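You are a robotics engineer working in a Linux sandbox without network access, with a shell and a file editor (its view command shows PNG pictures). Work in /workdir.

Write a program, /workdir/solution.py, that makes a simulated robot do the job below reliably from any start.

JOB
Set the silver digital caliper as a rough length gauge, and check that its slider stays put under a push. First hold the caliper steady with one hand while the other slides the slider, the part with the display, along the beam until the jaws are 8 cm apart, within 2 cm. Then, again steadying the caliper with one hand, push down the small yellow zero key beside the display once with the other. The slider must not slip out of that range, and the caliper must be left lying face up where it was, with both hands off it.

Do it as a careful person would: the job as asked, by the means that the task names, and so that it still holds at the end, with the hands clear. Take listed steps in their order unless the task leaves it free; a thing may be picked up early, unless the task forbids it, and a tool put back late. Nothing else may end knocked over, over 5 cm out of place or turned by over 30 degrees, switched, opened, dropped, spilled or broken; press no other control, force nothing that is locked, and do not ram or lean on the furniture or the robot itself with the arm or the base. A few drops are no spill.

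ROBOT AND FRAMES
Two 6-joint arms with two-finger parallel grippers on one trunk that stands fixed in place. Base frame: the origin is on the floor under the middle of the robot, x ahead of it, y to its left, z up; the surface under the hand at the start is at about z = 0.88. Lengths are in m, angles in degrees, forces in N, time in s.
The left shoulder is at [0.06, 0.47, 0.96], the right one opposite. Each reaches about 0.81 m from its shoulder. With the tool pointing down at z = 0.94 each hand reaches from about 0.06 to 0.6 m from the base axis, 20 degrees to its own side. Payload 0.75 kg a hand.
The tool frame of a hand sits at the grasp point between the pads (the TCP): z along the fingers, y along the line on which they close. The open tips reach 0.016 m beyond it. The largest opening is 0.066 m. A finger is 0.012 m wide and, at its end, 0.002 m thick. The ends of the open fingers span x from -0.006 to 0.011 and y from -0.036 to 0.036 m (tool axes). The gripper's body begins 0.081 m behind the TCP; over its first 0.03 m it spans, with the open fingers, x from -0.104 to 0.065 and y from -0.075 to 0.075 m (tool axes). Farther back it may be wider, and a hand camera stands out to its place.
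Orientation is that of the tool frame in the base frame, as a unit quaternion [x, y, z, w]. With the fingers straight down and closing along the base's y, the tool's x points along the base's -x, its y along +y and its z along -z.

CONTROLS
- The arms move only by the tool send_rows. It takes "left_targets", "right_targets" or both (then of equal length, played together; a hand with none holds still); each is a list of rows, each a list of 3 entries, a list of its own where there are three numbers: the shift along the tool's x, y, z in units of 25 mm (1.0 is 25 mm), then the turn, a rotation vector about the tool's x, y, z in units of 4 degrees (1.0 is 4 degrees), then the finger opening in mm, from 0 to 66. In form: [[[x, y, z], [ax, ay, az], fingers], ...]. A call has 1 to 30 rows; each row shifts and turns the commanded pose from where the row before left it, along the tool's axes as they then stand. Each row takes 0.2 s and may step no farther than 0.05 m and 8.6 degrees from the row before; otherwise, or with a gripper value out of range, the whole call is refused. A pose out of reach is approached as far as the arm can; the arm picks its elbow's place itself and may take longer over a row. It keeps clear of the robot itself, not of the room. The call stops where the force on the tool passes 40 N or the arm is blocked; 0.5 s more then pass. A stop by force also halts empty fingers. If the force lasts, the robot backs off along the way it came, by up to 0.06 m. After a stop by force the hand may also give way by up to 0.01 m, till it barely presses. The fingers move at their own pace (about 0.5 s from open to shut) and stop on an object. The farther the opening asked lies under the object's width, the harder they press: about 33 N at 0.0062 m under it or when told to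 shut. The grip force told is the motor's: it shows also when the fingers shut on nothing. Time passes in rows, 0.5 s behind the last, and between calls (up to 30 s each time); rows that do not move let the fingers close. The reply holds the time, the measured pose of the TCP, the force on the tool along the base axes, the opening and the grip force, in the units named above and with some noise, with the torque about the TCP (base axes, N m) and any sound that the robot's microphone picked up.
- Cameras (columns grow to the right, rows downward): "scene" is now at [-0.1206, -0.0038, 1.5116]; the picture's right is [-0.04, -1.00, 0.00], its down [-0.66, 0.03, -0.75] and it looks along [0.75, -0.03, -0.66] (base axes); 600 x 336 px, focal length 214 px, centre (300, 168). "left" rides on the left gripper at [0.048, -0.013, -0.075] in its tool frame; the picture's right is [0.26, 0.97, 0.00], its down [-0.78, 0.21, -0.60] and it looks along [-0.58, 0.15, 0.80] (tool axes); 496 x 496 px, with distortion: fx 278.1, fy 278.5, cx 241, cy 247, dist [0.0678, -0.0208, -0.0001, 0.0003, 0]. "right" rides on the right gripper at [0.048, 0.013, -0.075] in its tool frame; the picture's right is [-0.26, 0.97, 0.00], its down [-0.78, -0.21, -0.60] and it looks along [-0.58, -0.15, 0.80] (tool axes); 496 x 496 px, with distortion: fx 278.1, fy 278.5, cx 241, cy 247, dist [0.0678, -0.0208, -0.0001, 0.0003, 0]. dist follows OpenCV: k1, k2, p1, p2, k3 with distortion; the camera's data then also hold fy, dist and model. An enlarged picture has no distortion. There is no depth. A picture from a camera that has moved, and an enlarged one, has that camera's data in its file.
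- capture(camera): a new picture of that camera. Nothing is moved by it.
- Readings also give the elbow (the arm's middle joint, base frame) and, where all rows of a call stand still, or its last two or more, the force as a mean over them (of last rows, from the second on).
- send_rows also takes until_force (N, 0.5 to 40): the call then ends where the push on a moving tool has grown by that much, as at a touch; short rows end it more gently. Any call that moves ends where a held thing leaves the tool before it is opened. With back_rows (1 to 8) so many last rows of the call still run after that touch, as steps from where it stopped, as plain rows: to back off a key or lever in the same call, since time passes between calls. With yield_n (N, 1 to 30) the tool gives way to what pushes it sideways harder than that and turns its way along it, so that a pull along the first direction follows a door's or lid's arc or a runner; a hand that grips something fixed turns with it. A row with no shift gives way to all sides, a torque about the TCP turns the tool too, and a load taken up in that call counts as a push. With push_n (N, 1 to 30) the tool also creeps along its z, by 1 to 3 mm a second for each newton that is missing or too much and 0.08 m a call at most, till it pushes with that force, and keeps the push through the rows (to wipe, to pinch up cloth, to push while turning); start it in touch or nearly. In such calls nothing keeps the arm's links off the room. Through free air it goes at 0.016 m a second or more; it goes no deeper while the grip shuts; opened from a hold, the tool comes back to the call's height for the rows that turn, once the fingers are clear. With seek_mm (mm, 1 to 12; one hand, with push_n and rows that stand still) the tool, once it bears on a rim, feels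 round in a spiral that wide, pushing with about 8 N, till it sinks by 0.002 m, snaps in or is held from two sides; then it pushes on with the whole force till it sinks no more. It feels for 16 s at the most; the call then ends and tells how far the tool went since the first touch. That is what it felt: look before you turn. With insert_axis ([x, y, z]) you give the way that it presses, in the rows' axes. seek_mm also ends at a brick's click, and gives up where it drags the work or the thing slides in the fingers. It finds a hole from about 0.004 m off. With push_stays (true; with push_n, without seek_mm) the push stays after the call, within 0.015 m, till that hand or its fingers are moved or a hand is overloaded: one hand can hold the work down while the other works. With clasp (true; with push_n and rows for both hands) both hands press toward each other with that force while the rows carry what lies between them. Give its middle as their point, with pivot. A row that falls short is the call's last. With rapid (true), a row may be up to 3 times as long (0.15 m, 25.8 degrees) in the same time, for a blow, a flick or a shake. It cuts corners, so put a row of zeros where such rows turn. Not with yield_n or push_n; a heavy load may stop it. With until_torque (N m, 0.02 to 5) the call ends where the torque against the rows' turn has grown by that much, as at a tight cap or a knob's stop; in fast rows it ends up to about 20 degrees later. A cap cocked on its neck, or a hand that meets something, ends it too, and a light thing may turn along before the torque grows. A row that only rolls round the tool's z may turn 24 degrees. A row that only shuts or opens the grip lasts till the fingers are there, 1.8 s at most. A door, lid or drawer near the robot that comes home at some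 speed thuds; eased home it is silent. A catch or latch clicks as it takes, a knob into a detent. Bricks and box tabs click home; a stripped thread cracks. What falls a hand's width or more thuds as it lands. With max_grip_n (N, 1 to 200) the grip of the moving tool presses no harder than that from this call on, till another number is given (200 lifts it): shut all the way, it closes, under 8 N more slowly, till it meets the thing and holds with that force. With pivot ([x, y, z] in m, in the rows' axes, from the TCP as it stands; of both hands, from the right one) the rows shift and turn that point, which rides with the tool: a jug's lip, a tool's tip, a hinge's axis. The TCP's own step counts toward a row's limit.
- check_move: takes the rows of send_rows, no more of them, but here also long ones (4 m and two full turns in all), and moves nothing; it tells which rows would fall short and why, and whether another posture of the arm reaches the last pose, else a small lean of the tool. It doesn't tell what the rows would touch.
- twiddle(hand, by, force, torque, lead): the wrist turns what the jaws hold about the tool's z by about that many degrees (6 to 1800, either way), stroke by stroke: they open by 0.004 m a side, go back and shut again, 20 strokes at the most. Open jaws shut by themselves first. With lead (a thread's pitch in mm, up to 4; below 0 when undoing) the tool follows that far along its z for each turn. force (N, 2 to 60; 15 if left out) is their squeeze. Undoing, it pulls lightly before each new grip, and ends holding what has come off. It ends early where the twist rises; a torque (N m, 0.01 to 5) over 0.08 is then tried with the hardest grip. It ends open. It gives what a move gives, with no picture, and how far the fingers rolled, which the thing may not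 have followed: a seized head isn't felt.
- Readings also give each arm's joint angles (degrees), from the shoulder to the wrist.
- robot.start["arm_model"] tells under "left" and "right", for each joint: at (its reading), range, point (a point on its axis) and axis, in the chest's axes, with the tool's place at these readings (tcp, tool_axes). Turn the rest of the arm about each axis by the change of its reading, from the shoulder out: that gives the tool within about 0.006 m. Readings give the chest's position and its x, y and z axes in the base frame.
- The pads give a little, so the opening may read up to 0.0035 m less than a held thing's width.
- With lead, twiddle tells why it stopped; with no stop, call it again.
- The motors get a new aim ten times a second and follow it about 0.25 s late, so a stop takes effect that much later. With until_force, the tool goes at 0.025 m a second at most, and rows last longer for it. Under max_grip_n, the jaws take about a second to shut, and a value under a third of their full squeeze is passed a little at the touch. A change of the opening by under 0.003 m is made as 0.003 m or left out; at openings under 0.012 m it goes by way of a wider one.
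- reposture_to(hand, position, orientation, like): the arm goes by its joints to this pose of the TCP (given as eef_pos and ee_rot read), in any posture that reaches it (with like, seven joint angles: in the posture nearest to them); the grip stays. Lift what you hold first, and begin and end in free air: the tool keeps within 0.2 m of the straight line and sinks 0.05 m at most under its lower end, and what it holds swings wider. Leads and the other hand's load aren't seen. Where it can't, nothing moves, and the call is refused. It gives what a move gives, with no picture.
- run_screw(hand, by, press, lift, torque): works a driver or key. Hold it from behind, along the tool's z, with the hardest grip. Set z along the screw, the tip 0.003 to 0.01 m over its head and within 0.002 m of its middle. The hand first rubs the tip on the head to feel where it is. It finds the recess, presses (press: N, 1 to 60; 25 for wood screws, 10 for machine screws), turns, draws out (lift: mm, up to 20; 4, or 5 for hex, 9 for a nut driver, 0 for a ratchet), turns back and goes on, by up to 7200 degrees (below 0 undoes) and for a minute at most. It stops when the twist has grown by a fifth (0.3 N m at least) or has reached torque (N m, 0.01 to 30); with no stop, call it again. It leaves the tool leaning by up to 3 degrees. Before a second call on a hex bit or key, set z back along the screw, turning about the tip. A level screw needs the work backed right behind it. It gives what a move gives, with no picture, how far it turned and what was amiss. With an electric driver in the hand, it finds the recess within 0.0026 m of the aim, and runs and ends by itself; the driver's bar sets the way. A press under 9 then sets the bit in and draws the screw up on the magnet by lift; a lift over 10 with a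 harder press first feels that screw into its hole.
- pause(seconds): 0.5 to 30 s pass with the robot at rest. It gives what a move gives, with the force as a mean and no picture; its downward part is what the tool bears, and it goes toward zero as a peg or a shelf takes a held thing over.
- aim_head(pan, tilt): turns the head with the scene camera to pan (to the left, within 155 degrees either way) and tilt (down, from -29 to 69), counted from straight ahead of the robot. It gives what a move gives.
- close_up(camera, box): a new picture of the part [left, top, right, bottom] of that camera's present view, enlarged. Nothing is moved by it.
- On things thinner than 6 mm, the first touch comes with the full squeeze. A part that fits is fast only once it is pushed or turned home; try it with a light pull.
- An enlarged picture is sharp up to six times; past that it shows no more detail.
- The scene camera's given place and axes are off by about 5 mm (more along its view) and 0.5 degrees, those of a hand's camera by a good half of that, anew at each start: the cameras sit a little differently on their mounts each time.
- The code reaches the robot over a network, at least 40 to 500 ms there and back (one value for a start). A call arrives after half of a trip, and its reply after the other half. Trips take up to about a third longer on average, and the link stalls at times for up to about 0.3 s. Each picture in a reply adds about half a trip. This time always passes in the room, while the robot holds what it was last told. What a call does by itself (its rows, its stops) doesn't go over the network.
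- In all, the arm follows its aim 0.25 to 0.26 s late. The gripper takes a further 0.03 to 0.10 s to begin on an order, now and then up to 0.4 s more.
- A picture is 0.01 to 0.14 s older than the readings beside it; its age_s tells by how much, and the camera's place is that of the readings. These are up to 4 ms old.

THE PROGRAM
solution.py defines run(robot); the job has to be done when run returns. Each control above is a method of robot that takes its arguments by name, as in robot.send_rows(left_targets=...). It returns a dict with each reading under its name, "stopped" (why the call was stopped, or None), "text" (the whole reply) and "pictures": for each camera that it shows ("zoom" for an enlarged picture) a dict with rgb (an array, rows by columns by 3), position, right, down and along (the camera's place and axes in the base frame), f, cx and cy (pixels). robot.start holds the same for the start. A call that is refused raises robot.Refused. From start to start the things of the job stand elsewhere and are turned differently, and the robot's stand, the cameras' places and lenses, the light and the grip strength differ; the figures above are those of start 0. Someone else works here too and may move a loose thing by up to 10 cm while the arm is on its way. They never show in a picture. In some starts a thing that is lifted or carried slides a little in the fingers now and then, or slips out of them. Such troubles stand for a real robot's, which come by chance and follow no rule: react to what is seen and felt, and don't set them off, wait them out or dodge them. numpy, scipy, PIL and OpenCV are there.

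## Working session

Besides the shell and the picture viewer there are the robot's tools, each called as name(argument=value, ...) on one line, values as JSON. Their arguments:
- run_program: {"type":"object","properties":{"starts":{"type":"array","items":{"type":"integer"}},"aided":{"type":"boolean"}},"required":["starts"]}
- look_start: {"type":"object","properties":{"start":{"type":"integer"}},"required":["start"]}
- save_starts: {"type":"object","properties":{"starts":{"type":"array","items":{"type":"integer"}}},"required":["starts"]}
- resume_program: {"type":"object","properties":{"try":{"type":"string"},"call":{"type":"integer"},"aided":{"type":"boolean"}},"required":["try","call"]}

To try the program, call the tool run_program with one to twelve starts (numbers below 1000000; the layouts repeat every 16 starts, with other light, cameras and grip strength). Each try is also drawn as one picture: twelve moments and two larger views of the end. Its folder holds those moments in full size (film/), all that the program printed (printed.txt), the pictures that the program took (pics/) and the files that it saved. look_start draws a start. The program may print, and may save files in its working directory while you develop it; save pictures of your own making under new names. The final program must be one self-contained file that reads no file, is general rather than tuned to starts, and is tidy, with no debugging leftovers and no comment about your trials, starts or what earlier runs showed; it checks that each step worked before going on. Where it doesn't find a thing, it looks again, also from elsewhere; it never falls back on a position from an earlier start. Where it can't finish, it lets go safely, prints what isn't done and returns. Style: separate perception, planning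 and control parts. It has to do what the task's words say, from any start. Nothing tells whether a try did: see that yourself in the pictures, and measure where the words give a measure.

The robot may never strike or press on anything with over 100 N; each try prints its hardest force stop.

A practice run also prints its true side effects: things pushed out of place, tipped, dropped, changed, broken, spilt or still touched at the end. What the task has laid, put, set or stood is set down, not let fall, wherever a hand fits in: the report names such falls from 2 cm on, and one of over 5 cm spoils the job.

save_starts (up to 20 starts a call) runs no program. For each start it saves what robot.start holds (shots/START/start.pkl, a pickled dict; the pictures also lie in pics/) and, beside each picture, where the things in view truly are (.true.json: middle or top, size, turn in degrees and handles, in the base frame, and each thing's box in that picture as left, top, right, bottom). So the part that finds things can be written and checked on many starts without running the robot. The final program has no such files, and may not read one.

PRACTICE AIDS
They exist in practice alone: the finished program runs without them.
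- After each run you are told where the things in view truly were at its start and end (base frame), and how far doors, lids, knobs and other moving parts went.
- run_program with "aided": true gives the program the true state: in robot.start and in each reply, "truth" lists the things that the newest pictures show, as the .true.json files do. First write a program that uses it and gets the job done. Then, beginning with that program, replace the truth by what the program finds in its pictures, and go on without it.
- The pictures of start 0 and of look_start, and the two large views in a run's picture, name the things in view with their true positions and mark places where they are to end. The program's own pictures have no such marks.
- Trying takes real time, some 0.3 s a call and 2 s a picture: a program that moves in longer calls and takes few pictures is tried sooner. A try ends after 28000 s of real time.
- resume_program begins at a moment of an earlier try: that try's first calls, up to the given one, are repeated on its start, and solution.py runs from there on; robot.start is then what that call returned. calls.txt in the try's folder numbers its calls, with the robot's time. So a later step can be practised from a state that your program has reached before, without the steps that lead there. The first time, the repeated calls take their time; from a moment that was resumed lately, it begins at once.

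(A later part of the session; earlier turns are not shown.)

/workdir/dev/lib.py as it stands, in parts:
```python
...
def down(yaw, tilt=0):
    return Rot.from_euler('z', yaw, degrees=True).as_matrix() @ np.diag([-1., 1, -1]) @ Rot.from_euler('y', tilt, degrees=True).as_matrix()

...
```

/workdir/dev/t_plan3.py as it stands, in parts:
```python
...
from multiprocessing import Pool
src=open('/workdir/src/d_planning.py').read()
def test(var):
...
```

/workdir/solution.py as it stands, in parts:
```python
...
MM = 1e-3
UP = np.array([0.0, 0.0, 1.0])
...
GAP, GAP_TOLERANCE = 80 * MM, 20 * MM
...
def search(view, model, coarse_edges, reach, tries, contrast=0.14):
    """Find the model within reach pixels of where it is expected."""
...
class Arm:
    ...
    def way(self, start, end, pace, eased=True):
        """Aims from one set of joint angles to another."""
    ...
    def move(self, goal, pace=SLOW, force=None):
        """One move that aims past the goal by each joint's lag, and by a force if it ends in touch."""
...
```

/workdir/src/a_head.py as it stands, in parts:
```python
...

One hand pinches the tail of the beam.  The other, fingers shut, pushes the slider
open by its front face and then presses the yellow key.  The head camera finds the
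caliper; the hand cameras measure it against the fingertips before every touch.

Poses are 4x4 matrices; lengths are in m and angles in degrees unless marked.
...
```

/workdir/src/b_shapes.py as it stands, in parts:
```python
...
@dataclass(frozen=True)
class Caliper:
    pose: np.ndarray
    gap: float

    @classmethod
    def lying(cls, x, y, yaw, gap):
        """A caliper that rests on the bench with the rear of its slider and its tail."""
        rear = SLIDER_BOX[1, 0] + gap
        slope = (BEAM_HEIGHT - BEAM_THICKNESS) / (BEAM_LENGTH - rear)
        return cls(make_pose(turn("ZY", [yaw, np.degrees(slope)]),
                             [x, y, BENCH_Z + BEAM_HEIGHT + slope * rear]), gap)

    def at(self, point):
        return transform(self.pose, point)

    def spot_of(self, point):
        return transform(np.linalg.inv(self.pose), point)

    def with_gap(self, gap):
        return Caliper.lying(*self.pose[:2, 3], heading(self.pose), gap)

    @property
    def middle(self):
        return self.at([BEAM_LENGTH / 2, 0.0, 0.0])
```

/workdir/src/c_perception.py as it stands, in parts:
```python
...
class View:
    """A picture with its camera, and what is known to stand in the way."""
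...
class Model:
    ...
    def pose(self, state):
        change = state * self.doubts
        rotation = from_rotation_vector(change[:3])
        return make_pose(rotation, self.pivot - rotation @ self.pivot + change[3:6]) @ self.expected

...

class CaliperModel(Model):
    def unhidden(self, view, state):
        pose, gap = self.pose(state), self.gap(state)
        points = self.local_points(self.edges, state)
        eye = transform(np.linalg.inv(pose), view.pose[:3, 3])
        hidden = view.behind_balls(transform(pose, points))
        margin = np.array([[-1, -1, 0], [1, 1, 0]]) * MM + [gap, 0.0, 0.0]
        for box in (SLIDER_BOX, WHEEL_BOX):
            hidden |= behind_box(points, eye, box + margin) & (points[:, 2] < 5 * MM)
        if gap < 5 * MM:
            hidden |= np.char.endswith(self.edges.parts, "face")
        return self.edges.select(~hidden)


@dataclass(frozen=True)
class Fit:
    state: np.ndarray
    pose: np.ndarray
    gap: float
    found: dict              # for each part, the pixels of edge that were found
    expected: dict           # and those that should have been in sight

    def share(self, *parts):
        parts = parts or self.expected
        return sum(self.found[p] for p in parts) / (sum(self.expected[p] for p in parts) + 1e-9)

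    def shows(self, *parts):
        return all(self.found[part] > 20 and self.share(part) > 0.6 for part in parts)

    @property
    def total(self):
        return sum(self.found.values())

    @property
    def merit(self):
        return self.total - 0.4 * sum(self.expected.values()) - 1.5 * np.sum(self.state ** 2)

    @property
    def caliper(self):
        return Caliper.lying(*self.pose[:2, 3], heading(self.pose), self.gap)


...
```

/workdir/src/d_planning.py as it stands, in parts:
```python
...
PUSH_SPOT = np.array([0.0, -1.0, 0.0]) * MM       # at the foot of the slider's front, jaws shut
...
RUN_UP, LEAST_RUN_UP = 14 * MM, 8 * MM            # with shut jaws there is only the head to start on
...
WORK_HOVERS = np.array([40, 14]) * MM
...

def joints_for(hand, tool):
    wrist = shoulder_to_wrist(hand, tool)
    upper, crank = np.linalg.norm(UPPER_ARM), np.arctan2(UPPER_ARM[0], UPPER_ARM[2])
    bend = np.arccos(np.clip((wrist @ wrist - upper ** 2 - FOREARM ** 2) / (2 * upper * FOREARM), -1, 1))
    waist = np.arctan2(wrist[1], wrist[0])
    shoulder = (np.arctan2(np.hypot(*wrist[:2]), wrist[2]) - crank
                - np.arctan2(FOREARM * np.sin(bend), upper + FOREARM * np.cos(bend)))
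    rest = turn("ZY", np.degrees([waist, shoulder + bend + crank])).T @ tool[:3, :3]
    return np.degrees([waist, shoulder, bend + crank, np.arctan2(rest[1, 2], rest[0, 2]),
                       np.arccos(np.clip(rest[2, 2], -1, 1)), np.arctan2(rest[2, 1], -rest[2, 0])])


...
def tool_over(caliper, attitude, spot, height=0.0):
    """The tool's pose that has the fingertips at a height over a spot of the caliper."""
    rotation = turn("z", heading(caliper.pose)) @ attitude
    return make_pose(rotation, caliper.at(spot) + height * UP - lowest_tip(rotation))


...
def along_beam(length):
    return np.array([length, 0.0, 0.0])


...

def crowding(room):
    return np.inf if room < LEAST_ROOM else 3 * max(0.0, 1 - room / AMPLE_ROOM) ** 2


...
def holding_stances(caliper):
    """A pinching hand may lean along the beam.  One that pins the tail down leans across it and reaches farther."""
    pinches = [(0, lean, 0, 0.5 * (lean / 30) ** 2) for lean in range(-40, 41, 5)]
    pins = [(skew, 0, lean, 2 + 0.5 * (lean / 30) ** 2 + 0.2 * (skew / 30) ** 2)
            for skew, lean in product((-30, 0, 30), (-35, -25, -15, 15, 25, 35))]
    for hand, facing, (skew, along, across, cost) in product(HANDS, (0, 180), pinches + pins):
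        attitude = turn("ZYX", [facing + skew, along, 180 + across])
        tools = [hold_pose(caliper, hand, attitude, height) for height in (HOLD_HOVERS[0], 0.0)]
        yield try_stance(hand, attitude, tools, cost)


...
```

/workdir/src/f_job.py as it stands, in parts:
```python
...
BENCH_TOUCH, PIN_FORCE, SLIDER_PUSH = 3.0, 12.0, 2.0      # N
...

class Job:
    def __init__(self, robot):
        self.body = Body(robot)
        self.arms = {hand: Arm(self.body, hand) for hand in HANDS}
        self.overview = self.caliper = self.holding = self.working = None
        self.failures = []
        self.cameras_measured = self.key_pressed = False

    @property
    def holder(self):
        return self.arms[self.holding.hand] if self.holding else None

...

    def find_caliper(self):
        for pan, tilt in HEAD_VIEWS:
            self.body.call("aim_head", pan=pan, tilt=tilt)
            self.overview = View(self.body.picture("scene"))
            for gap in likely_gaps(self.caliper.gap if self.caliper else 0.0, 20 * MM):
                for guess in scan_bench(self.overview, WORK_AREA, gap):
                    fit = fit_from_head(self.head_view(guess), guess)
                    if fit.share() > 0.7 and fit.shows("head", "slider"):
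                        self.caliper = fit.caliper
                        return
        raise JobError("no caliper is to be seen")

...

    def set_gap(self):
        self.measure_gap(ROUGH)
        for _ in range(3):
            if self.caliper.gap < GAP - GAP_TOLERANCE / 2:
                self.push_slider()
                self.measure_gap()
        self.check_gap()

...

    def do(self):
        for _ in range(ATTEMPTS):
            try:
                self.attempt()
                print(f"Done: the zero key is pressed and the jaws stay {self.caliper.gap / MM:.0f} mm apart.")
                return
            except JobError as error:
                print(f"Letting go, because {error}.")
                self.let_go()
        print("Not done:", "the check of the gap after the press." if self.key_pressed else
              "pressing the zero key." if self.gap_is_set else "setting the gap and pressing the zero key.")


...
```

run_program(starts=[101,117,130,135])

```text
start 101: the program ran to its end; ended at 112 s after 68 calls; force stops 0; side effects: none; picture: runs/032_start101/film.png
truly, at the start (base frame, m): digital caliper middle [0.363, -0.08, 0.884], turned -63.0 degrees; caliper slider middle [0.337, -0.007, 0.889], slid to -0.0 (shut 0.0, open 0.15); caliper zero key middle [0.33, -0.014, 0.896], slid to -0.0 (shut 0.0, open 0.001); caliper power key middle [0.321, 0.004, 0.897], slid to -0.0 (shut 0.0, open 0.001); caliper lock screw middle [0.352, 0.01, 0.886], turned to 0.0 degrees (shut 0.0, open 180.0); steel block middle [0.545, 0.26, 0.89], turned -90.0 degrees; flange nut middle [0.589, -0.2, 0.89], turned 77.0 degrees; short clamp bolt middle [0.592, -0.184, 0.891], turned 77.0 degrees; grinder switch middle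 [0.636, 0.075, 0.905], turned to -12.0 degrees (shut -12.0, open 12.0); short bolt's clamp plate middle [0.61, -0.169, 0.892], slid to 0.011 (shut 0.0, open 0.066); aluminium block middle [0.54, 0.345, 0.895], turned -90.0 degrees
truly, at the end (base frame, m): digital caliper middle [0.365, -0.08, 0.885], turned -63.0 degrees; caliper slider middle [0.375, -0.078, 0.888], slid to 0.0792 (shut 0.0, open 0.15); caliper zero key middle [0.368, -0.084, 0.896], slid to -0.0 (shut 0.0, open 0.001); caliper power key middle [0.359, -0.067, 0.896], slid to -0.0 (shut 0.0, open 0.001); aluminium block middle [0.54, 0.345, 0.895], turned -90.0 degrees; caliper lock screw middle [0.39, -0.061, 0.885], turned to 0.0 degrees (shut 0.0, open 180.0); steel block middle [0.545, 0.26, 0.89], turned -90.0 degrees; nylon offcut middle [0.581, -0.258, 0.881], turned -65.0 degrees; vise knob middle [0.57, 0.459, 0.913], turned to -0.0 degrees (shut 0.0, open 360.0); flange nut middle [0.589, -0.2, 0.89], turned 77.0 degrees; short clamp bolt middle [0.592, -0.184, 0.891], turned 77.0 degrees; front handwheel grip middle [0.554, -0.558, 0.934], turned to 0.0 degrees (shut 0.0, open 360.0); short bolt's clamp plate middle [0.61, -0.169, 0.892], slid to 0.011 (shut 0.0, open 0.066); brass block middle [0.63, 0.355, 0.892], turned -90.0 degrees
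truly, parts that move: caliper slider slides from 0 (shut) to 150 (open) mm: -0 at the start, -0 to 79.2 on the way, 79.2 at the end; caliper zero key slides from 0 (shut) to 1 (open) mm: -0 at the start, -0 to 1 on the way, -0 at the end; caliper power key slides from 0 (shut) to 1 (open) mm: -0 at the start, -0 to -0 on the way, -0 at the end; caliper lock screw turns from 0 (shut) to 180 (open) degrees: 0 at the start, 0 to 0 on the way, 0 at the end; grinder switch turns from -12 (shut) to 12 (open) degrees: -12 at the start, -12 to -12 on the way, -12 at the end; short bolt's clamp plate slides from 0 (shut) to 66 (open) mm: 11 at the start, 11 to 11 on the way, 11 at the end; vise knob turns from 0 (shut) to 360 (open) degrees: -0 at the start, -0 to -0 on the way, -0 at the end; front handwheel grip turns from 0 (shut) to 360 (open) degrees: 0 at the start, 0 to 0 on the way, 0 at the end
Done: the zero key is pressed and the jaws stay 79 mm apart.

start 117: the program ran to its end; ended at 114 s after 68 calls; force stops 0; side effects: none; picture: runs/032_start117/film.png
truly, at the start (base frame, m): digital caliper middle [0.363, -0.08, 0.884], turned -63.0 degrees; caliper slider middle [0.337, -0.007, 0.889], slid to -0.0 (shut 0.0, open 0.15); caliper zero key middle [0.33, -0.014, 0.896], slid to -0.0 (shut 0.0, open 0.001); caliper power key middle [0.321, 0.004, 0.897], slid to -0.0 (shut 0.0, open 0.001); caliper lock screw middle [0.352, 0.01, 0.886], turned to 0.0 degrees (shut 0.0, open 180.0); flange nut middle [0.589, -0.2, 0.89], turned 77.0 degrees; short clamp bolt middle [0.592, -0.184, 0.891], turned 77.0 degrees; short bolt's clamp plate middle [0.61, -0.168, 0.892], slid to 0.011 (shut 0.0, open 0.066); steel block middle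 [0.545, 0.26, 0.89], turned -90.0 degrees; grinder switch middle [0.636, 0.075, 0.905], turned to -12.0 degrees (shut -12.0, open 12.0); aluminium block middle [0.54, 0.345, 0.895], turned -90.0 degrees
truly, at the end (base frame, m): digital caliper middle [0.364, -0.082, 0.885], turned -63.0 degrees; caliper slider middle [0.374, -0.077, 0.888], slid to 0.0766 (shut 0.0, open 0.15); caliper zero key middle [0.367, -0.084, 0.896], slid to -0.0 (shut 0.0, open 0.001); caliper power key middle [0.358, -0.066, 0.896], slid to -0.0 (shut 0.0, open 0.001); aluminium block middle [0.54, 0.345, 0.895], turned -90.0 degrees; caliper lock screw middle [0.388, -0.06, 0.885], turned to 0.0 degrees (shut 0.0, open 180.0); steel block middle [0.545, 0.26, 0.89], turned -90.0 degrees; vise knob middle [0.57, 0.46, 0.913], turned to -0.0 degrees (shut 0.0, open 360.0); flange nut middle [0.589, -0.2, 0.89], turned 77.0 degrees; front handwheel grip middle [0.554, -0.558, 0.934], turned to 0.0 degrees (shut 0.0, open 360.0); short clamp bolt middle [0.592, -0.184, 0.891], turned 77.0 degrees; brass block middle [0.63, 0.355, 0.892], turned -90.0 degrees; short bolt's clamp plate middle [0.61, -0.168, 0.892], slid to 0.011 (shut 0.0, open 0.066)
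truly, parts that move: caliper slider slides from 0 (shut) to 150 (open) mm: -0 at the start, -0 to 76.6 on the way, 76.6 at the end; caliper zero key slides from 0 (shut) to 1 (open) mm: -0 at the start, -0 to 1 on the way, -0 at the end; caliper power key slides from 0 (shut) to 1 (open) mm: -0 at the start, -0 to -0 on the way, -0 at the end; caliper lock screw turns from 0 (shut) to 180 (open) degrees: 0 at the start, 0 to 0 on the way, 0 at the end; short bolt's clamp plate slides from 0 (shut) to 66 (open) mm: 11 at the start, 11 to 11 on the way, 11 at the end; grinder switch turns from -12 (shut) to 12 (open) degrees: -12 at the start, -12 to -12 on the way, -12 at the end; vise knob turns from 0 (shut) to 360 (open) degrees: -0 at the start, -0 to -0 on the way, -0 at the end; front handwheel grip turns from 0 (shut) to 360 (open) degrees: 0 at the start, 0 to 0 on the way, 0 at the end
Done: the zero key is pressed and the jaws stay 77 mm apart.

start 130: the program ran to its end; ended at 153 s after 84 calls; force stops 0; side effects: none; picture: runs/032_start130/film.png
truly, at the start (base frame, m): digital caliper middle [0.417, 0.014, 0.884], turned -138.0 degrees; caliper slider middle [0.481, 0.058, 0.889], slid to -0.0 (shut 0.0, open 0.15); steel block middle [0.595, 0.26, 0.89], turned -90.0 degrees; aluminium block middle [0.59, 0.345, 0.895], turned -90.0 degrees; short clamp bolt middle [0.642, -0.184, 0.891], turned 77.0 degrees; flange nut middle [0.639, -0.2, 0.89], turned 77.0 degrees
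truly, at the end (base frame, m): digital caliper middle [0.416, 0.017, 0.885], turned -138.0 degrees; caliper slider middle [0.422, 0.008, 0.888], slid to 0.0782 (shut 0.0, open 0.15); caliper zero key middle [0.414, 0.013, 0.896], slid to -0.0 (shut 0.0, open 0.001); aluminium block middle [0.59, 0.345, 0.895], turned -90.0 degrees; caliper power key middle [0.429, 0.026, 0.896], slid to -0.0 (shut 0.0, open 0.001); steel block middle [0.595, 0.26, 0.89], turned -90.0 degrees; caliper lock screw middle [0.442, -0.002, 0.885], turned to 0.0 degrees (shut 0.0, open 180.0); vise knob middle [0.62, 0.46, 0.913], turned to -0.0 degrees (shut 0.0, open 360.0)
truly, parts that move: caliper slider slides from 0 (shut) to 150 (open) mm: -0 at the start, -0 to 78.2 on the way, 78.2 at the end; vise knob turns from 0 (shut) to 360 (open) degrees: -0 at the start, -0 to -0 on the way, -0 at the end; caliper zero key slides from 0 (shut) to 1 (open) mm: -0 at the start, -0 to 1 on the way, -0 at the end; caliper power key slides from 0 (shut) to 1 (open) mm: -0 at the start, -0 to -0 on the way, -0 at the end; caliper lock screw turns from 0 (shut) to 180 (open) degrees: 0 at the start, 0 to 0 on the way, 0 at the end; short bolt's clamp plate slides from 0 (shut) to 66 (open) mm: 11 at the start, 11 to 11 on the way, 11 at the end; grinder switch turns from -12 (shut) to 12 (open) degrees: -12 at the start, -12 to -12 on the way, -12 at the end; pink grinding wheel turns from 0 (shut) to 360 (open) degrees: -0 at the start, -0 to -0 on the way, -0 at the end
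Done: the zero key is pressed and the jaws stay 78 mm apart.

start 135: the program ran to its end; ended at 119 s after 70 calls; force stops 0; side effects: none; picture: runs/032_start135/film.png
truly, at the start (base frame, m): digital caliper middle [0.337, -0.088, 0.884], turned -117.0 degrees; caliper slider middle [0.382, -0.024, 0.889], slid to -0.0 (shut 0.0, open 0.15); steel block middle [0.545, 0.21, 0.89], turned -90.0 degrees; aluminium block middle [0.54, 0.295, 0.895], turned -90.0 degrees; short clamp bolt middle [0.592, -0.234, 0.891], turned 77.0 degrees; flange nut middle [0.589, -0.25, 0.89], turned 77.0 degrees; short bolt's clamp plate middle [0.61, -0.218, 0.892], slid to 0.011 (shut 0.0, open 0.066); grinder switch middle [0.636, 0.025, 0.905], turned to -12.0 degrees (shut -12.0, open 12.0)
truly, at the end (base frame, m): digital caliper middle [0.342, -0.089, 0.885], turned -119.0 degrees; caliper slider middle [0.349, -0.098, 0.888], slid to 0.0818 (shut 0.0, open 0.15); caliper zero key middle [0.34, -0.096, 0.896], slid to -0.0 (shut 0.0, open 0.001); caliper lock screw middle [0.371, -0.101, 0.885], turned to 0.0 degrees (shut 0.0, open 180.0); caliper power key middle [0.349, -0.079, 0.896], slid to -0.0 (shut 0.0, open 0.001); aluminium block middle [0.54, 0.295, 0.895], turned -90.0 degrees; steel block middle [0.545, 0.21, 0.89], turned -90.0 degrees; vise knob middle [0.57, 0.41, 0.913], turned to -0.0 degrees (shut 0.0, open 360.0); flange nut middle [0.589, -0.25, 0.89], turned 77.0 degrees; short clamp bolt middle [0.592, -0.234, 0.891], turned 77.0 degrees; short bolt's clamp plate middle [0.61, -0.218, 0.892], slid to 0.011 (shut 0.0, open 0.066); brass block middle [0.63, 0.305, 0.892], turned -90.0 degrees; vise jaw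 middle [0.57, 0.54, 0.913], slid to -0.0 (shut -0.04, open 0.044)
truly, parts that move: caliper slider slides from 0 (shut) to 150 (open) mm: -0 at the start, -0 to 81.9 on the way, 81.8 at the end; short bolt's clamp plate slides from 0 (shut) to 66 (open) mm: 11 at the start, 11 to 11 on the way, 11 at the end; grinder switch turns from -12 (shut) to 12 (open) degrees: -12 at the start, -12 to -12 on the way, -12 at the end; vise knob turns from 0 (shut) to 360 (open) degrees: -0 at the start, -0 to -0 on the way, -0 at the end; vise jaw slides from -40 (shut) to 44 (open) mm: -0 at the start, -0 to -0 on the way, -0 at the end; front handwheel grip turns from 0 (shut) to 360 (open) degrees: 0 at the start, 0 to 0 on the way, 0 at the end; caliper zero key slides from 0 (shut) to 1 (open) mm: -0 at the start, -0 to 1 on the way, -0 at the end; caliper power key slides from 0 (shut) to 1 (open) mm: -0 at the start, -0 to -0 on the way, -0 at the end
Done: the zero key is pressed and the jaws stay 82 mm apart.
```

```bash
cd /workdir && python dev/sum.py 032; cat runs/032_start130/dev.log | cut -c1-190
```

```text
## 032_start101 PLAN right [180. -10.  -0.] 0.1 [ 90. -22. -30.] 0.7 find take meas push meas pres meas let_ find
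   push -0/-1/-0.2 -0/-2/-0.3 0/-2/-0.6 -0/-2/-0.2 -0/-2/-0.4 -0/-1/-0.4 0/-1/-0.7
   worst 0.89 LOOK23 hand b115/115 h0/0 s204/244 t0/0 st [-0.1 -0.2 -0.4  0.4 -0.8  0.3  0.7] gap 78.1 tip [111.9 -13.1  22.
   maxF 23 heard ['click'] stopped []
## 032_start117 PLAN right [180. -15.  -0.] 0.1 [ 90. -12. -30.] 0.7 find take meas push meas pres meas let_ find
   push 0/-1/-0.9 0/-1/-1.0 0/-1/-1.1 0/-1/-1.1 1/-1/-1.5 1/-2/-1.5 1/-1/-1.8
   worst 0.84 LOOK22 hand b86/86 h0/0 s211/269 t0/0 st [-0.2 -0.2  0.3  0.4 -0.6  0.1  0.1] gap 75.3 tip [106.5 -14.2  45.6]
   maxF 22 heard ['click'] stopped []
## 032_start130 PLAN right [ 0. 25. -0.] 0.3 [ 90. -22. -30.] 1.3 find take meas push meas push meas pres meas let_ find
   push -1/-0/0.6 -1/-1/0.6 -2/-1/1.1 -2/-1/1.0 -2/-1/1.0 -2/-1/1.3 -2/-1/1.0 -2/-1/1.3 -2/-1/1.4
   worst 0.82 LOOK08 hand b121/121 h24/24 s29/90 t103/103 st [ 0.1  0.1 -0.   0.1  0.  -0.2  0.1] gap 0.6 tip [220.1  -1.3  
   maxF 28 heard ['click'] stopped []
## 032_start135 PLAN right [180. -25.  -0.] 1.4 [105. -22. -20.] 0.9 find take meas push meas pres meas let_ find
   push (0.5/1.1) -1/-0/0.9 -1/-0/0.5 -1/-0/0.6 -1/-0/0.3 -1/-0/0.4 -1/-0/0.6
   worst 0.88 LOOK13 hand b0/0 h48/48 s51/65 t0/0 st [-0.4 -0.2 -0.1  0.8 -2.6  0.6  0. ] gap 15.1 tip [13.9 -0.4  0.9] was 
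   maxF 27 heard ['click'] stopped []
3s c2 l tip [ 260.4  312.2 1107.3] err [-1.3  2.4  3.4] 1.1 F [ 8.  -7.7  8.1] w 65.9  
7s c4 r tip [ 260.5 -311.5 1107.5] err [-1.2 -1.7  3.5] 1.2 F [8.5 8.5 7.8] w 65.9  
== find_caliper
  LOOK01 head b171/171 h81/81 s201/204 t44/44 st [-0.4 -0.7 -0.  -0.2 -0.   0.8  0.1] gap 0.2 at [416.3  14.8 888.7] yaw -138.0 
PLAN right [ 0. 25. -0.] 0.3 [ 90. -22. -30.] 1.3
== take_hold
15s c8 r tip [214.8  -0.2  98.7] err [-0.9 -0.2  2. ] 0.5 F [ 9.8  3.3 -1.1] w 65.9  
  LOOK02 head b171/171 h81/81 s201/204 t44/44 st [-0.4 -0.7 -0.  -0.   0.   0.9  0. ] gap 0.2 at [416.2  14.8 888.9] yaw -138.0 
  LOOK03 hand b168/168 h32/32 s96/112 t0/0 st [-0.6 -0.3  0.5 -0.3 -0.4  0.2  0.2] gap 0.3 tip [211.4  -1.6  97.6] was [214.8  -0.2  98.7] 
20s c11 r tip [217.4  -0.6  36.5] err [ 0.2 -0.7 -0.2] 0.3 F [-1.4  0.2  5. ] w 36.0  
  LOOK04 head b64/64 h81/81 s200/204 t0/0 st [-0.5 -0.5 -0.1  0.1  0.   0.6  0. ] gap 0.4 at [417.4  15.1 887.9] yaw -138.2 
  LOOK05 hand b146/146 h19/19 s53/91 t85/85 st [0.  0.3 0.  0.9 0.3 0.1 0.2] gap 0.4 tip [219.9  -1.7  36.3] was [217.4  -0.6  36.5] 
23s c14 r tip [218.1  -2.    8.5] err [ 0.4 -2.  -0.1] 0.2 F [-1.6 -1.9  5.1] w 36.0  
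  LOOK06 head b75/75 h81/81 s200/204 t0/0 st [-0.5 -0.5 -0.1  0.1  0.   0.6  0. ] gap 0.5 at [417.4  15.2 887.9] yaw -138.2 
  LOOK07 hand b134/134 h23/23 s44/90 t98/98 st [ 0.3  0.2  0.  -0.  -0.1 -0.1  0.1] gap 0.5 tip [217.9  -2.1   8.7] was [218.1  -2.    8.5] 
27s c17 r tip [219.8  -1.2  -4.7] err [ 1.6 -1.2 -1.4] 0.6 F [-2.6 -2.5 13.6] w 35.6 push 3.0 
  LOOK08 hand b121/121 h24/24 s29/90 t103/103 st [ 0.1  0.1 -0.   0.1  0.  -0.2  0.1] gap 0.6 tip [220.1  -1.3  -3.9] was [219.8  -1.2  -4.7] 
  LOOK09 head b85/85 h81/81 s200/203 t0/0 st [-0.6 -0.6 -0.5  0.   0.2  0.6 -0. ] gap 0.4 at [416.8  16.9 887.8] yaw -139.4 
== measure_gap
39s c22 l tip [ -8.6 -41.6  65. ] err [ 1.   1.4 -1.3] 0.3 F [  5.2 -12.1   0.7] w 65.9  
  LOOK10 hand b83/83 h142/142 s286/287 t0/0 st [-0.3  0.2  0.7  0.1 -0.1  0.2 -0.1] gap 0.2 tip [ -9.1 -42.8  63.6] was [ -8.6 -41.6  65. ] 
== push_slider
43s c24 l tip [-9.  -0.5 39.6] err [-0.1  0.5 -0.4] 0.1 F [ 10.1 -25.3  -3.9] w 65.9  
  LOOK11 hand b75/75 h130/130 s264/269 t0/0 st [-0.2 -0.1  0.1 -0.1 -0.1  0.3  0. ] gap 0.2 tip [-9.5 -0.7 38.7] was [-9.  -0.5 39.6] 
48s c27 l tip [-7.6 -0.4  8.8] err [ 0.7  0.6 -5.2] 0.3 F [-5.4 10.5  3.8] w 0.0  
  LOOK12 hand b74/74 h0/0 s150/150 t0/0 st [-0.1 -0.   0.3 -0.2 -0.1  0.1  0.2] gap 0.3 tip [-7.7 -0.4  8.8] was [-7.6 -0.4  8.8] 
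50s c29 l tip [-7.7  0.3  3.6] err [0.3 1.2 2.6] 0.4 F [-8.2 18.4  1.3] w 0.0  
  LOOK13 hand b74/74 h0/0 s157/157 t0/0 st [ 0.1 -0.2  0.1  0.1 -0.3 -0.2  0.1] gap 0.4 tip [-7.8  0.1  3.7] was [-7.7  0.3  3.6] 
53s c31 l tip [-0.8 -0.4  0.4] err [-3.1  0.5  2.3] 0.4 F [-13.7  23.    2.3] w 0.0 push 2.0 
  LOOK14 hand b76/76 h0/0 s150/150 t0/0 st [ 0.1 -0.1 -0.1 -0.3  0.4 -0.2  0. ] gap 0.5 tip [-0.8 -0.1  0.6] was [-0.8 -0.4  0.4] 
55s c33 l tip [10.2 -1.4  0.9] err [-6.6 -0.1  2.7] 1.2 F [-14.6  21.8   2.4] w 0.0 push 2.0 
  LOOK15 hand b71/71 h9/9 s147/150 t0/0 st [ 0.1 -0.3  0.9 -0.8  0.9 -0.1  0. ] gap 11.6 tip [10.2 -0.8  0.6] was [10.2 -1.4  0.5] 
58s c35 l tip [24.2 -1.   1.5] err [-8.   0.3  3.5] 1.3 F [-14.8  21.7   2.8] w 0.0 push 2.0 
  LOOK16 hand b66/66 h28/28 s144/149 t0/0 st [-0.1 -0.1  0.1 -0.1  0.1 -0.1  0.1] gap 26.2 tip [24.2 -0.9  1.1] was [24.2 -1.   1. ] 
61s c37 l tip [38.4 -1.3  1.6] err [-8.7  0.1  4. ] 1.3 F [-5.4 -0.9 -0.6] w 0.0 push 2.0 
  LOOK17 hand b75/75 h0/0 s144/148 t0/0 st [-0.  -0.   0.1 -0.5  0.5 -0.   0. ] gap 40.5 tip [38.4 -0.9  1. ] was [38.4 -1.3  1. ] 
64s c39 l tip [49.7 -0.5  1.4] err [-10.3   0.9   4.4] 1.2 F [-14.1  20.3   4.1] w 0.0 push 2.0 
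  LOOK18 hand b72/72 h55/55 s143/148 t0/0 st [-0.2 -0.1 -0.1  0.  -0.6 -0.2 -0.1] gap 51.5 tip [49.5 -0.8  1. ] was [49.7 -0.5  0.9] 
67s c41 l tip [62.2 -0.7  1.9] err [-10.7   0.8   5.2] 1.6 F [-8.9 10.1  1.4] w 0.0 push 2.0 
  LOOK19 hand b73/73 h0/0 s142/147 t0/0 st [-0.2  0.   0.3  0.1 -0.1  0.   0.1] gap 64.7 tip [62.2 -0.8  1.3] was [62.2 -0.7  1.3] 
70s c43 l tip [66.4 -0.5  1.3] err [-19.4   1.    5.1] 2.2 F [-12.3   3.7   4.8] w 0.0 push 2.0 
  LOOK20 hand b90/90 h0/0 s141/146 t0/0 st [-0.2  0.1 -0.2  0.1 -0.1  0.  -0. ] gap 68.7 tip [66.4 -0.7  1. ] was [66.4 -0.5  1.1] 
73s c45 l tip [61.5 -1.6  7.8] err [ 1.5 -0.8 -3.1] 0.6 F [ 0.9  2.3 -5.8] w 0.0  
75s c46 l tip [59.7  0.9 32.7] err [-0.3  0.2 -4.7] 0.6 F [ 0.9  0.3 -7.3] w 0.0  
== measure_gap
78s c47 l tip [-10.6 -43.   64.6] err [ 0.   0.1 -1. ] 0.3 F [ 1.8 -0.9 -7.9] w 0.0  
  LOOK21 hand b101/101 h214/214 s247/252 t0/0 st [ 0.4  0.4 -0.1 -0.1  0.4 -0.2 -0.4] gap 67.0 tip [-10.7 -41.8  65.8] was [-11.2 -42.9  65.1] 
== push_slider
84s c50 l tip [51.5 -1.4 43.6] err [-0.1 -0.5  3.6] 0.3 F [  4.6 -21.1  -1.2] w 65.9  
  LOOK22 hand b91/91 h0/0 s311/311 t0/0 st [-0.5 -0.   0.1 -0.2 -0.3  0.1  0.1] gap 67.0 tip [50.3 -2.  43. ] was [51.5 -1.4 43.6] 
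90s c53 l tip [53.1 -1.6 13.6] err [ 0.6 -0.5 -0.4] 0.4 F [-2.8  7.2  4.4] w 0.0  
  LOOK23 hand b92/92 h39/45 s158/158 t0/0 st [-0.3 -0.1  0.1 -0.2 -0.5  0.2  0.4] gap 67.2 tip [52.8 -1.8 13.4] was [53.1 -1.6 13.6] 
92s c55 l tip [53.7 -1.1  1.2] err [ 0.7 -0.   0.2] 0.4 F [-1.9  6.1  5.6] w 0.0  
  LOOK24 hand b57/57 h36/36 s167/167 t0/0 st [-0.3 -0.  -0.2 -0.  -0.5  0.1  0.2] gap 67.3 tip [53.5 -1.3  1.1] was [53.7 -1.1  1.2] 
95s c57 l tip [66.2 -0.9  1.3] err [-3.1  0.   3.1] 0.5 F [-11.   22.3  -0.3] w 0.0 push 2.0 
  LOOK25 hand b72/72 h0/0 s149/151 t0/0 st [-0.  -0.   0.3 -0.1  0.  -0.   0.2] gap 68.1 tip [66.2 -0.8  1.3] was [66.2 -0.9  1.3] 
98s c59 l tip [75.4 -0.2  1.9] err [-6.   0.7  3.8] 1.0 F [-11.8  23.6   0.1] w 0.0 push 2.0 
  LOOK26 hand b72/72 h0/0 s142/147 t0/0 st [-0.1 -0.   0.1  0.5 -0.6 -0.1  0. ] gap 77.3 tip [75.4 -0.7  1.4] was [75.4 -0.2  1.4] 
100s c61 l tip [69.2 -0.4  8.9] err [ 0.2  0.3 -2.5] 0.2 F [ 1.4 -1.1 -8.8] w 0.0  
102s c62 l tip [66.6  1.8 38.7] err [-1.  -0.1  0.2] 0.2 F [ 1.2 -1.8 -8.8] w 0.0  
== measure_gap
105s c63 l tip [-11.2 -43.2  66.5] err [-0.2 -0.1  1. ] 0.2 F [ 1.1 -0.2 -8.5] w 0.0  
  LOOK27 hand b105/105 h212/212 s236/240 t0/0 st [ 0.7  0.1 -0.1  0.   0.8 -0.2  0. ] gap 77.5 tip [ -9.9 -41.2  68.1] was [-11.7 -43.2  67.3] 
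== press_key
113s c66 l tip [111.  -11.9  50.3] err [-0.9  0.1  0.7] 0.4 F [-0.7  2.2  4.5] w 65.9  
  LOOK28 hand b85/85 h0/0 s287/290 t0/0 st [-0.5 -0.1  0.   0.1 -0.7  0.6  0.1] gap 77.5 tip [109.8 -13.9  48.3] was [111.  -11.9  50.3] 
118s c69 l tip [113.  -11.6  26.6] err [0.1 0.4 3.1] 0.3 F [-1.6  4.1  5.7] w 0.0  
  LOOK29 hand b96/96 h0/0 s198/223 t0/0 st [-0.3  0.1  0.  -0.4 -0.4  0.3  0.4] gap 77.7 tip [112.6 -11.7  26.4] was [113.  -11.6  26.6] 
120s c71 l tip [114.1 -11.9  15.8] err [0.6 0.1 0.7] 0.3 F [-1.6  5.   5.6] w 0.0  
  TEXT heard: click
== measure_gap
126s c74 l tip [-11.3 -42.9  66.3] err [-0.4  0.   0.9] 0.2 F [  9.6 -20.1  -3.7] w 0.0  
  LOOK30 hand b105/105 h211/211 s239/239 t0/0 st [ 0.6  0.   0.  -0.   0.8 -0.5 -0.1] gap 77.2 tip [ -9.3 -40.5  68.6] was [-10.9 -42.5  66.8] 
== let_go
138s c78 l tip [  28.5 -339.8  216.8] err [-0.2 -4.5  3.6] 1.0 F [-3.9 10.4  6.1] w 65.9  
145s c80 r tip [214.2   0.9  74.5] err [ 2.   1.3 -3.4] 0.8 F [-5.6 -1.1 -6.1] w 36.4  
150s c81 r tip [434.8 135.9 233.3] err [3.  0.8 4.4] 1.1 F [-0.3 -0.3 -8.4] w 65.9  
== find_caliper
  LOOK31 head b154/154 h132/132 s254/256 t44/44 st [-1.5  0.6 -0.1  0.   0.2  0.   0.2] gap 77.8 at [416.6  16.8 887.6] yaw -138.2 
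```

View /workdir/runs/032_start130/film.png

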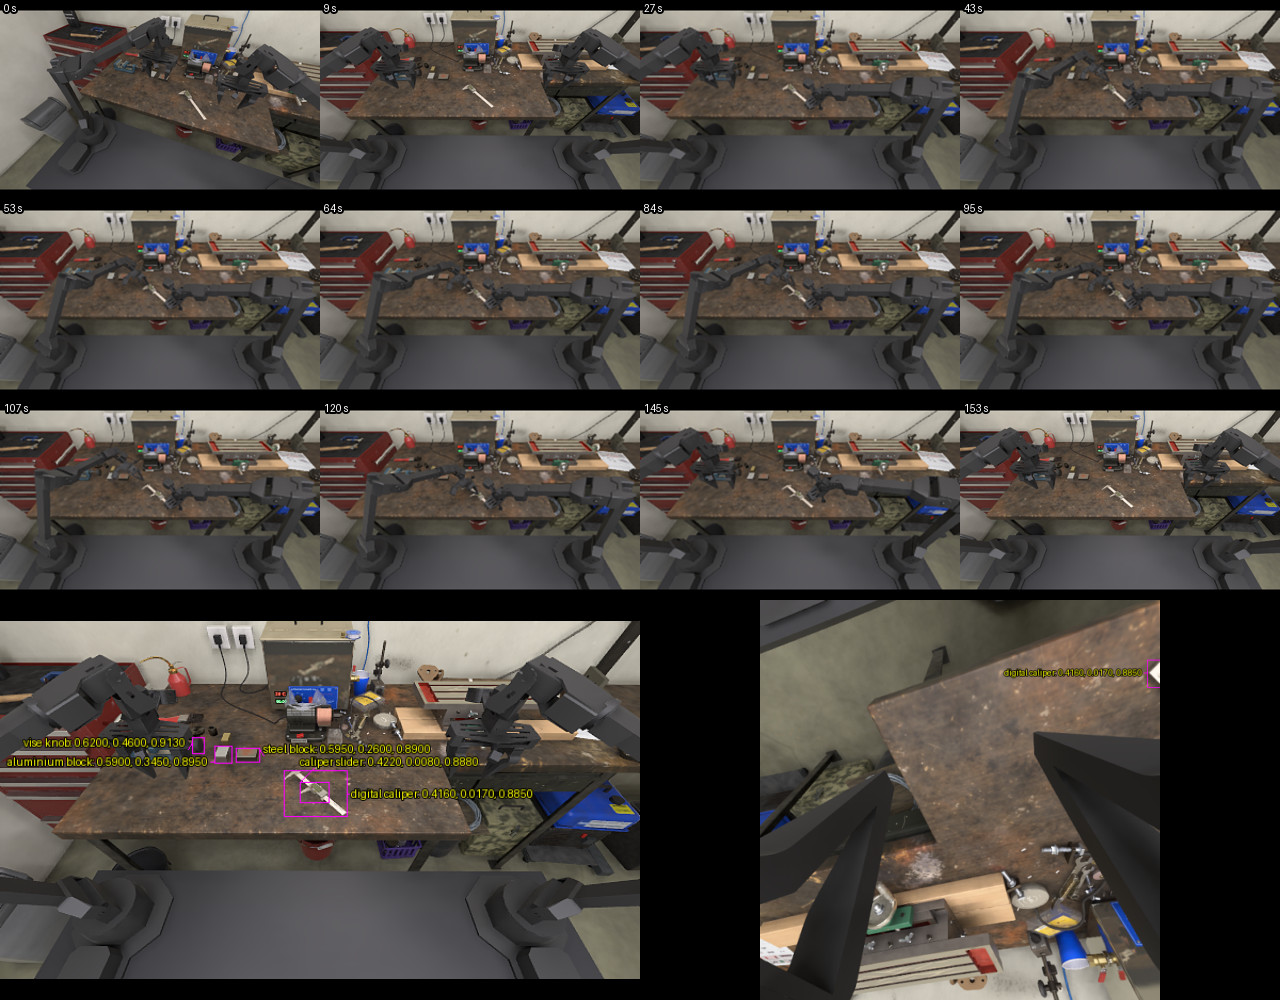

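```bash
cd /workdir && python - <<'E'
import re
p='src/a_head.py'; s=open(p).read()
s=s.replace('''One hand pinches the tail of the beam.  The other, fingers shut, pushes the slider
open by its front face and then presses the yellow key.  The head camera finds the
caliper; the hand cameras measure it against the fingertips before every touch.
''','''One hand pinches the tail of the beam or, where that is too far, pins it down.  The
other, fingers shut, pushes the slider open by its front face and then presses the
yellow key.  The head camera finds the caliper; the hand cameras measure it against
the fingertips before every touch.
''')
open(p,'w').write(s)
p='src/d_planning.py'; s=open(p).read()
s=s.replace('''"""A pinching hand may lean along the beam.  One that pins the tail down leans across it and reaches farther."""''','''"""A pinching hand may lean along the beam; a pinning one leans across it and reaches farther."""''')
open(p,'w').write(s)
E
cat > build.sh <<'E'
#!/bin/bash
cd /workdir
python - "$1" <<'P'
import glob, sys
parts = [open(f).read().strip("\n") for f in sorted(glob.glob("src/[a-z]_*.py"))]
text = "\n\n\n".join(parts) + "\n"
if sys.argv[1] != "final":
    text += open("dev/footer.py").read() + (open(sys.argv[1]).read() if sys.argv[1] else "")
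open("solution.py", "w").write(text)
P
python -m py_compile solution.py && wc -l solution.py
E
./build.sh final
python - <<'E'
import ast,re,collections
s=open('/workdir/solution.py').read()
t=ast.parse(s)
names=set()
for n in ast.walk(t):
    if isinstance(n,(ast.FunctionDef,ast.ClassDef)): names.add(n.name)
    if isinstance(n,ast.Name) and isinstance(n.ctx,ast.Store): names.add(n.id)
    if isinstance(n,ast.Attribute) and isinstance(n.ctx,ast.Store): names.add(n.attr)
    if isinstance(n,ast.alias): names.add(n.asname or n.name)
    if isinstance(n,ast.arg): names.add(n.arg)
print([n for n in sorted(names) if len(re.findall(r'\b'+n+r'\b',s))<2])
print([(i+1,len(l)) for i,l in enumerate(s.splitlines()) if len(l)>110])
print(re.findall(r'\n{4,}',s))
print([l for l in s.splitlines() if re.search(r'truth|open\(|pickle|trial|start \d|debug',l)])
E
python -m pyflakes solution.py 2>&1 | head
```

```text
1138 solution.py
['run']
[(666, 111), (924, 111), (1050, 113), (1051, 113), (1128, 111)]
[]
['            on_trial = self.holding', '                on_trial = self.working', '                    self.failures.append(on_trial)']
python3.13: No module named pyflakes
```

```bash
cd /workdir && sed -n '666p;924p;1050,1051p;1128p' solution.py; grep -n "BEAM_THICKNESS\|WHEEL_BOX\|GAP_TOLERANCE\|AMPLE_ROOM" solution.py | head -20
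```

```text
    spots = [PUSH_SPOT - along_beam(LEAST_RUN_UP), PUSH_SPOT + along_beam(GAP), key + WORK_HOVERS[0] * UP, key]
        return View(reply["pictures"]["zoom"], balls=np.concatenate([arm.balls for arm in self.arms.values()]))
            arm.move(tool_over(self.caliper.with_gap(gap), attitude, wanted + trim), force=SLIDER_PUSH * forward)
            self.caliper = self.caliper.with_gap(max(self.caliper.gap, self.caliper.spot_of(arm.tip)[0] - ahead))
                print(f"Done: the zero key is pressed and the jaws stay {self.caliper.gap / MM:.0f} mm apart.")
25:GAP, GAP_TOLERANCE = 80 * MM, 20 * MM
73:BEAM_LENGTH, BEAM_WIDTH, BEAM_THICKNESS = 232 * MM, 16 * MM, 3 * MM
76:WHEEL_BOX = np.array([[64.0, -20.0, -6.0], [76.0, -8.0, 2.8]]) * MM
174:        slope = (BEAM_HEIGHT - BEAM_THICKNESS) / (BEAM_LENGTH - rear)
308:        for box in (SLIDER_BOX, WHEEL_BOX):
544:LEAST_ROOM, AMPLE_ROOM = 8 * MM, 45 * MM
634:    return np.inf if room < LEAST_ROOM else 3 * max(0.0, 1 - room / AMPLE_ROOM) ** 2
883:    return [gap, *sorted(np.arange(0.0, GAP + 2 * GAP_TOLERANCE, step), key=lambda other: abs(other - gap))]
904:        return bool(self.caliper) and abs(self.caliper.gap - GAP) < GAP_TOLERANCE
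1065:            if self.caliper.gap < GAP - GAP_TOLERANCE / 2:
```

```bash
cd /workdir && python - <<'E'
def sub(p,a,b):
    s=open(p).read(); assert a in s,(p,a); open(p,'w').write(s.replace(a,b))
sub('src/d_planning.py','''    spots = [PUSH_SPOT - along_beam(LEAST_RUN_UP), PUSH_SPOT + along_beam(GAP), key + WORK_HOVERS[0] * UP, key]
''','''    spots = [PUSH_SPOT - along_beam(LEAST_RUN_UP), PUSH_SPOT + along_beam(GAP),
             key + WORK_HOVERS[0] * UP, key]
''')
sub('src/f_job.py','''        return View(reply["pictures"]["zoom"], balls=np.concatenate([arm.balls for arm in self.arms.values()]))
''','''        balls = np.concatenate([arm.balls for arm in self.arms.values()])
        return View(reply["pictures"]["zoom"], balls=balls)
''')
sub('src/f_job.py','''            arm.move(tool_over(self.caliper.with_gap(gap), attitude, wanted + trim), force=SLIDER_PUSH * forward)
            self.caliper = self.caliper.with_gap(max(self.caliper.gap, self.caliper.spot_of(arm.tip)[0] - ahead))
''','''            goal = tool_over(self.caliper.with_gap(gap), attitude, wanted + trim)
            arm.move(goal, force=SLIDER_PUSH * forward)
            pushed_to = self.caliper.spot_of(arm.tip)[0] - ahead
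            self.caliper = self.caliper.with_gap(max(self.caliper.gap, pushed_to))
''')
sub('src/f_job.py','''                print(f"Done: the zero key is pressed and the jaws stay {self.caliper.gap / MM:.0f} mm apart.")
''','''                print(f"Done: the zero key is pressed, and the gap stays {self.caliper.gap / MM:.0f} mm.")
''')
s=open('src/f_job.py').read().replace('on_trial','suspect'); open('src/f_job.py','w').write(s)
sub('src/f_job.py','''class Job:
    def __init__''','''class Job:
    """The steps in their order, each checked before the next one begins."""

    def __init__''')
sub('src/f_job.py','''    def find_caliper(self):
''','''    def find_caliper(self):
        """Search the bench with the head camera, turning the head where it shows no caliper."""
''')
sub('src/f_job.py','''    def set_gap(self):
''','''    def set_gap(self):
        """Push the slider and measure, until the gap is well within its range."""
''')
sub('src/f_job.py','''    def do(self):
''','''    def do(self):
        """After a step that has not worked, let go and take up what is left in another way."""
''')
sub('src/c_perception.py','''class CaliperModel(Model):
''','''class CaliperModel(Model):
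    """The caliper, whose edges may be hidden by its own slider or by an arm."""

''')
sub('src/c_perception.py','''class Fit:
''','''class Fit:
    """Where a model came to lie in a picture, and how much of it was seen there."""
''')
sub('src/b_shapes.py','''class Caliper:
''','''class Caliper:
    """Where the caliper lies, and how far its jaws are apart."""
''')
sub('src/d_planning.py','''def joints_for(hand, tool):
''','''def joints_for(hand, tool):
    """The joint angles, elbow up, that bring the tool to a pose."""
''')
sub('src/d_planning.py','''def crowding(room):
''','''def crowding(room):
    """What it costs to have only so much room."""
''')
E
./build.sh final; awk 'length>110' solution.py; cp -r src src_bak8; md5sum solution.py
```

```text
1153 solution.py
2ae2944b25b76d08a275795e13f95f56  solution.py
```

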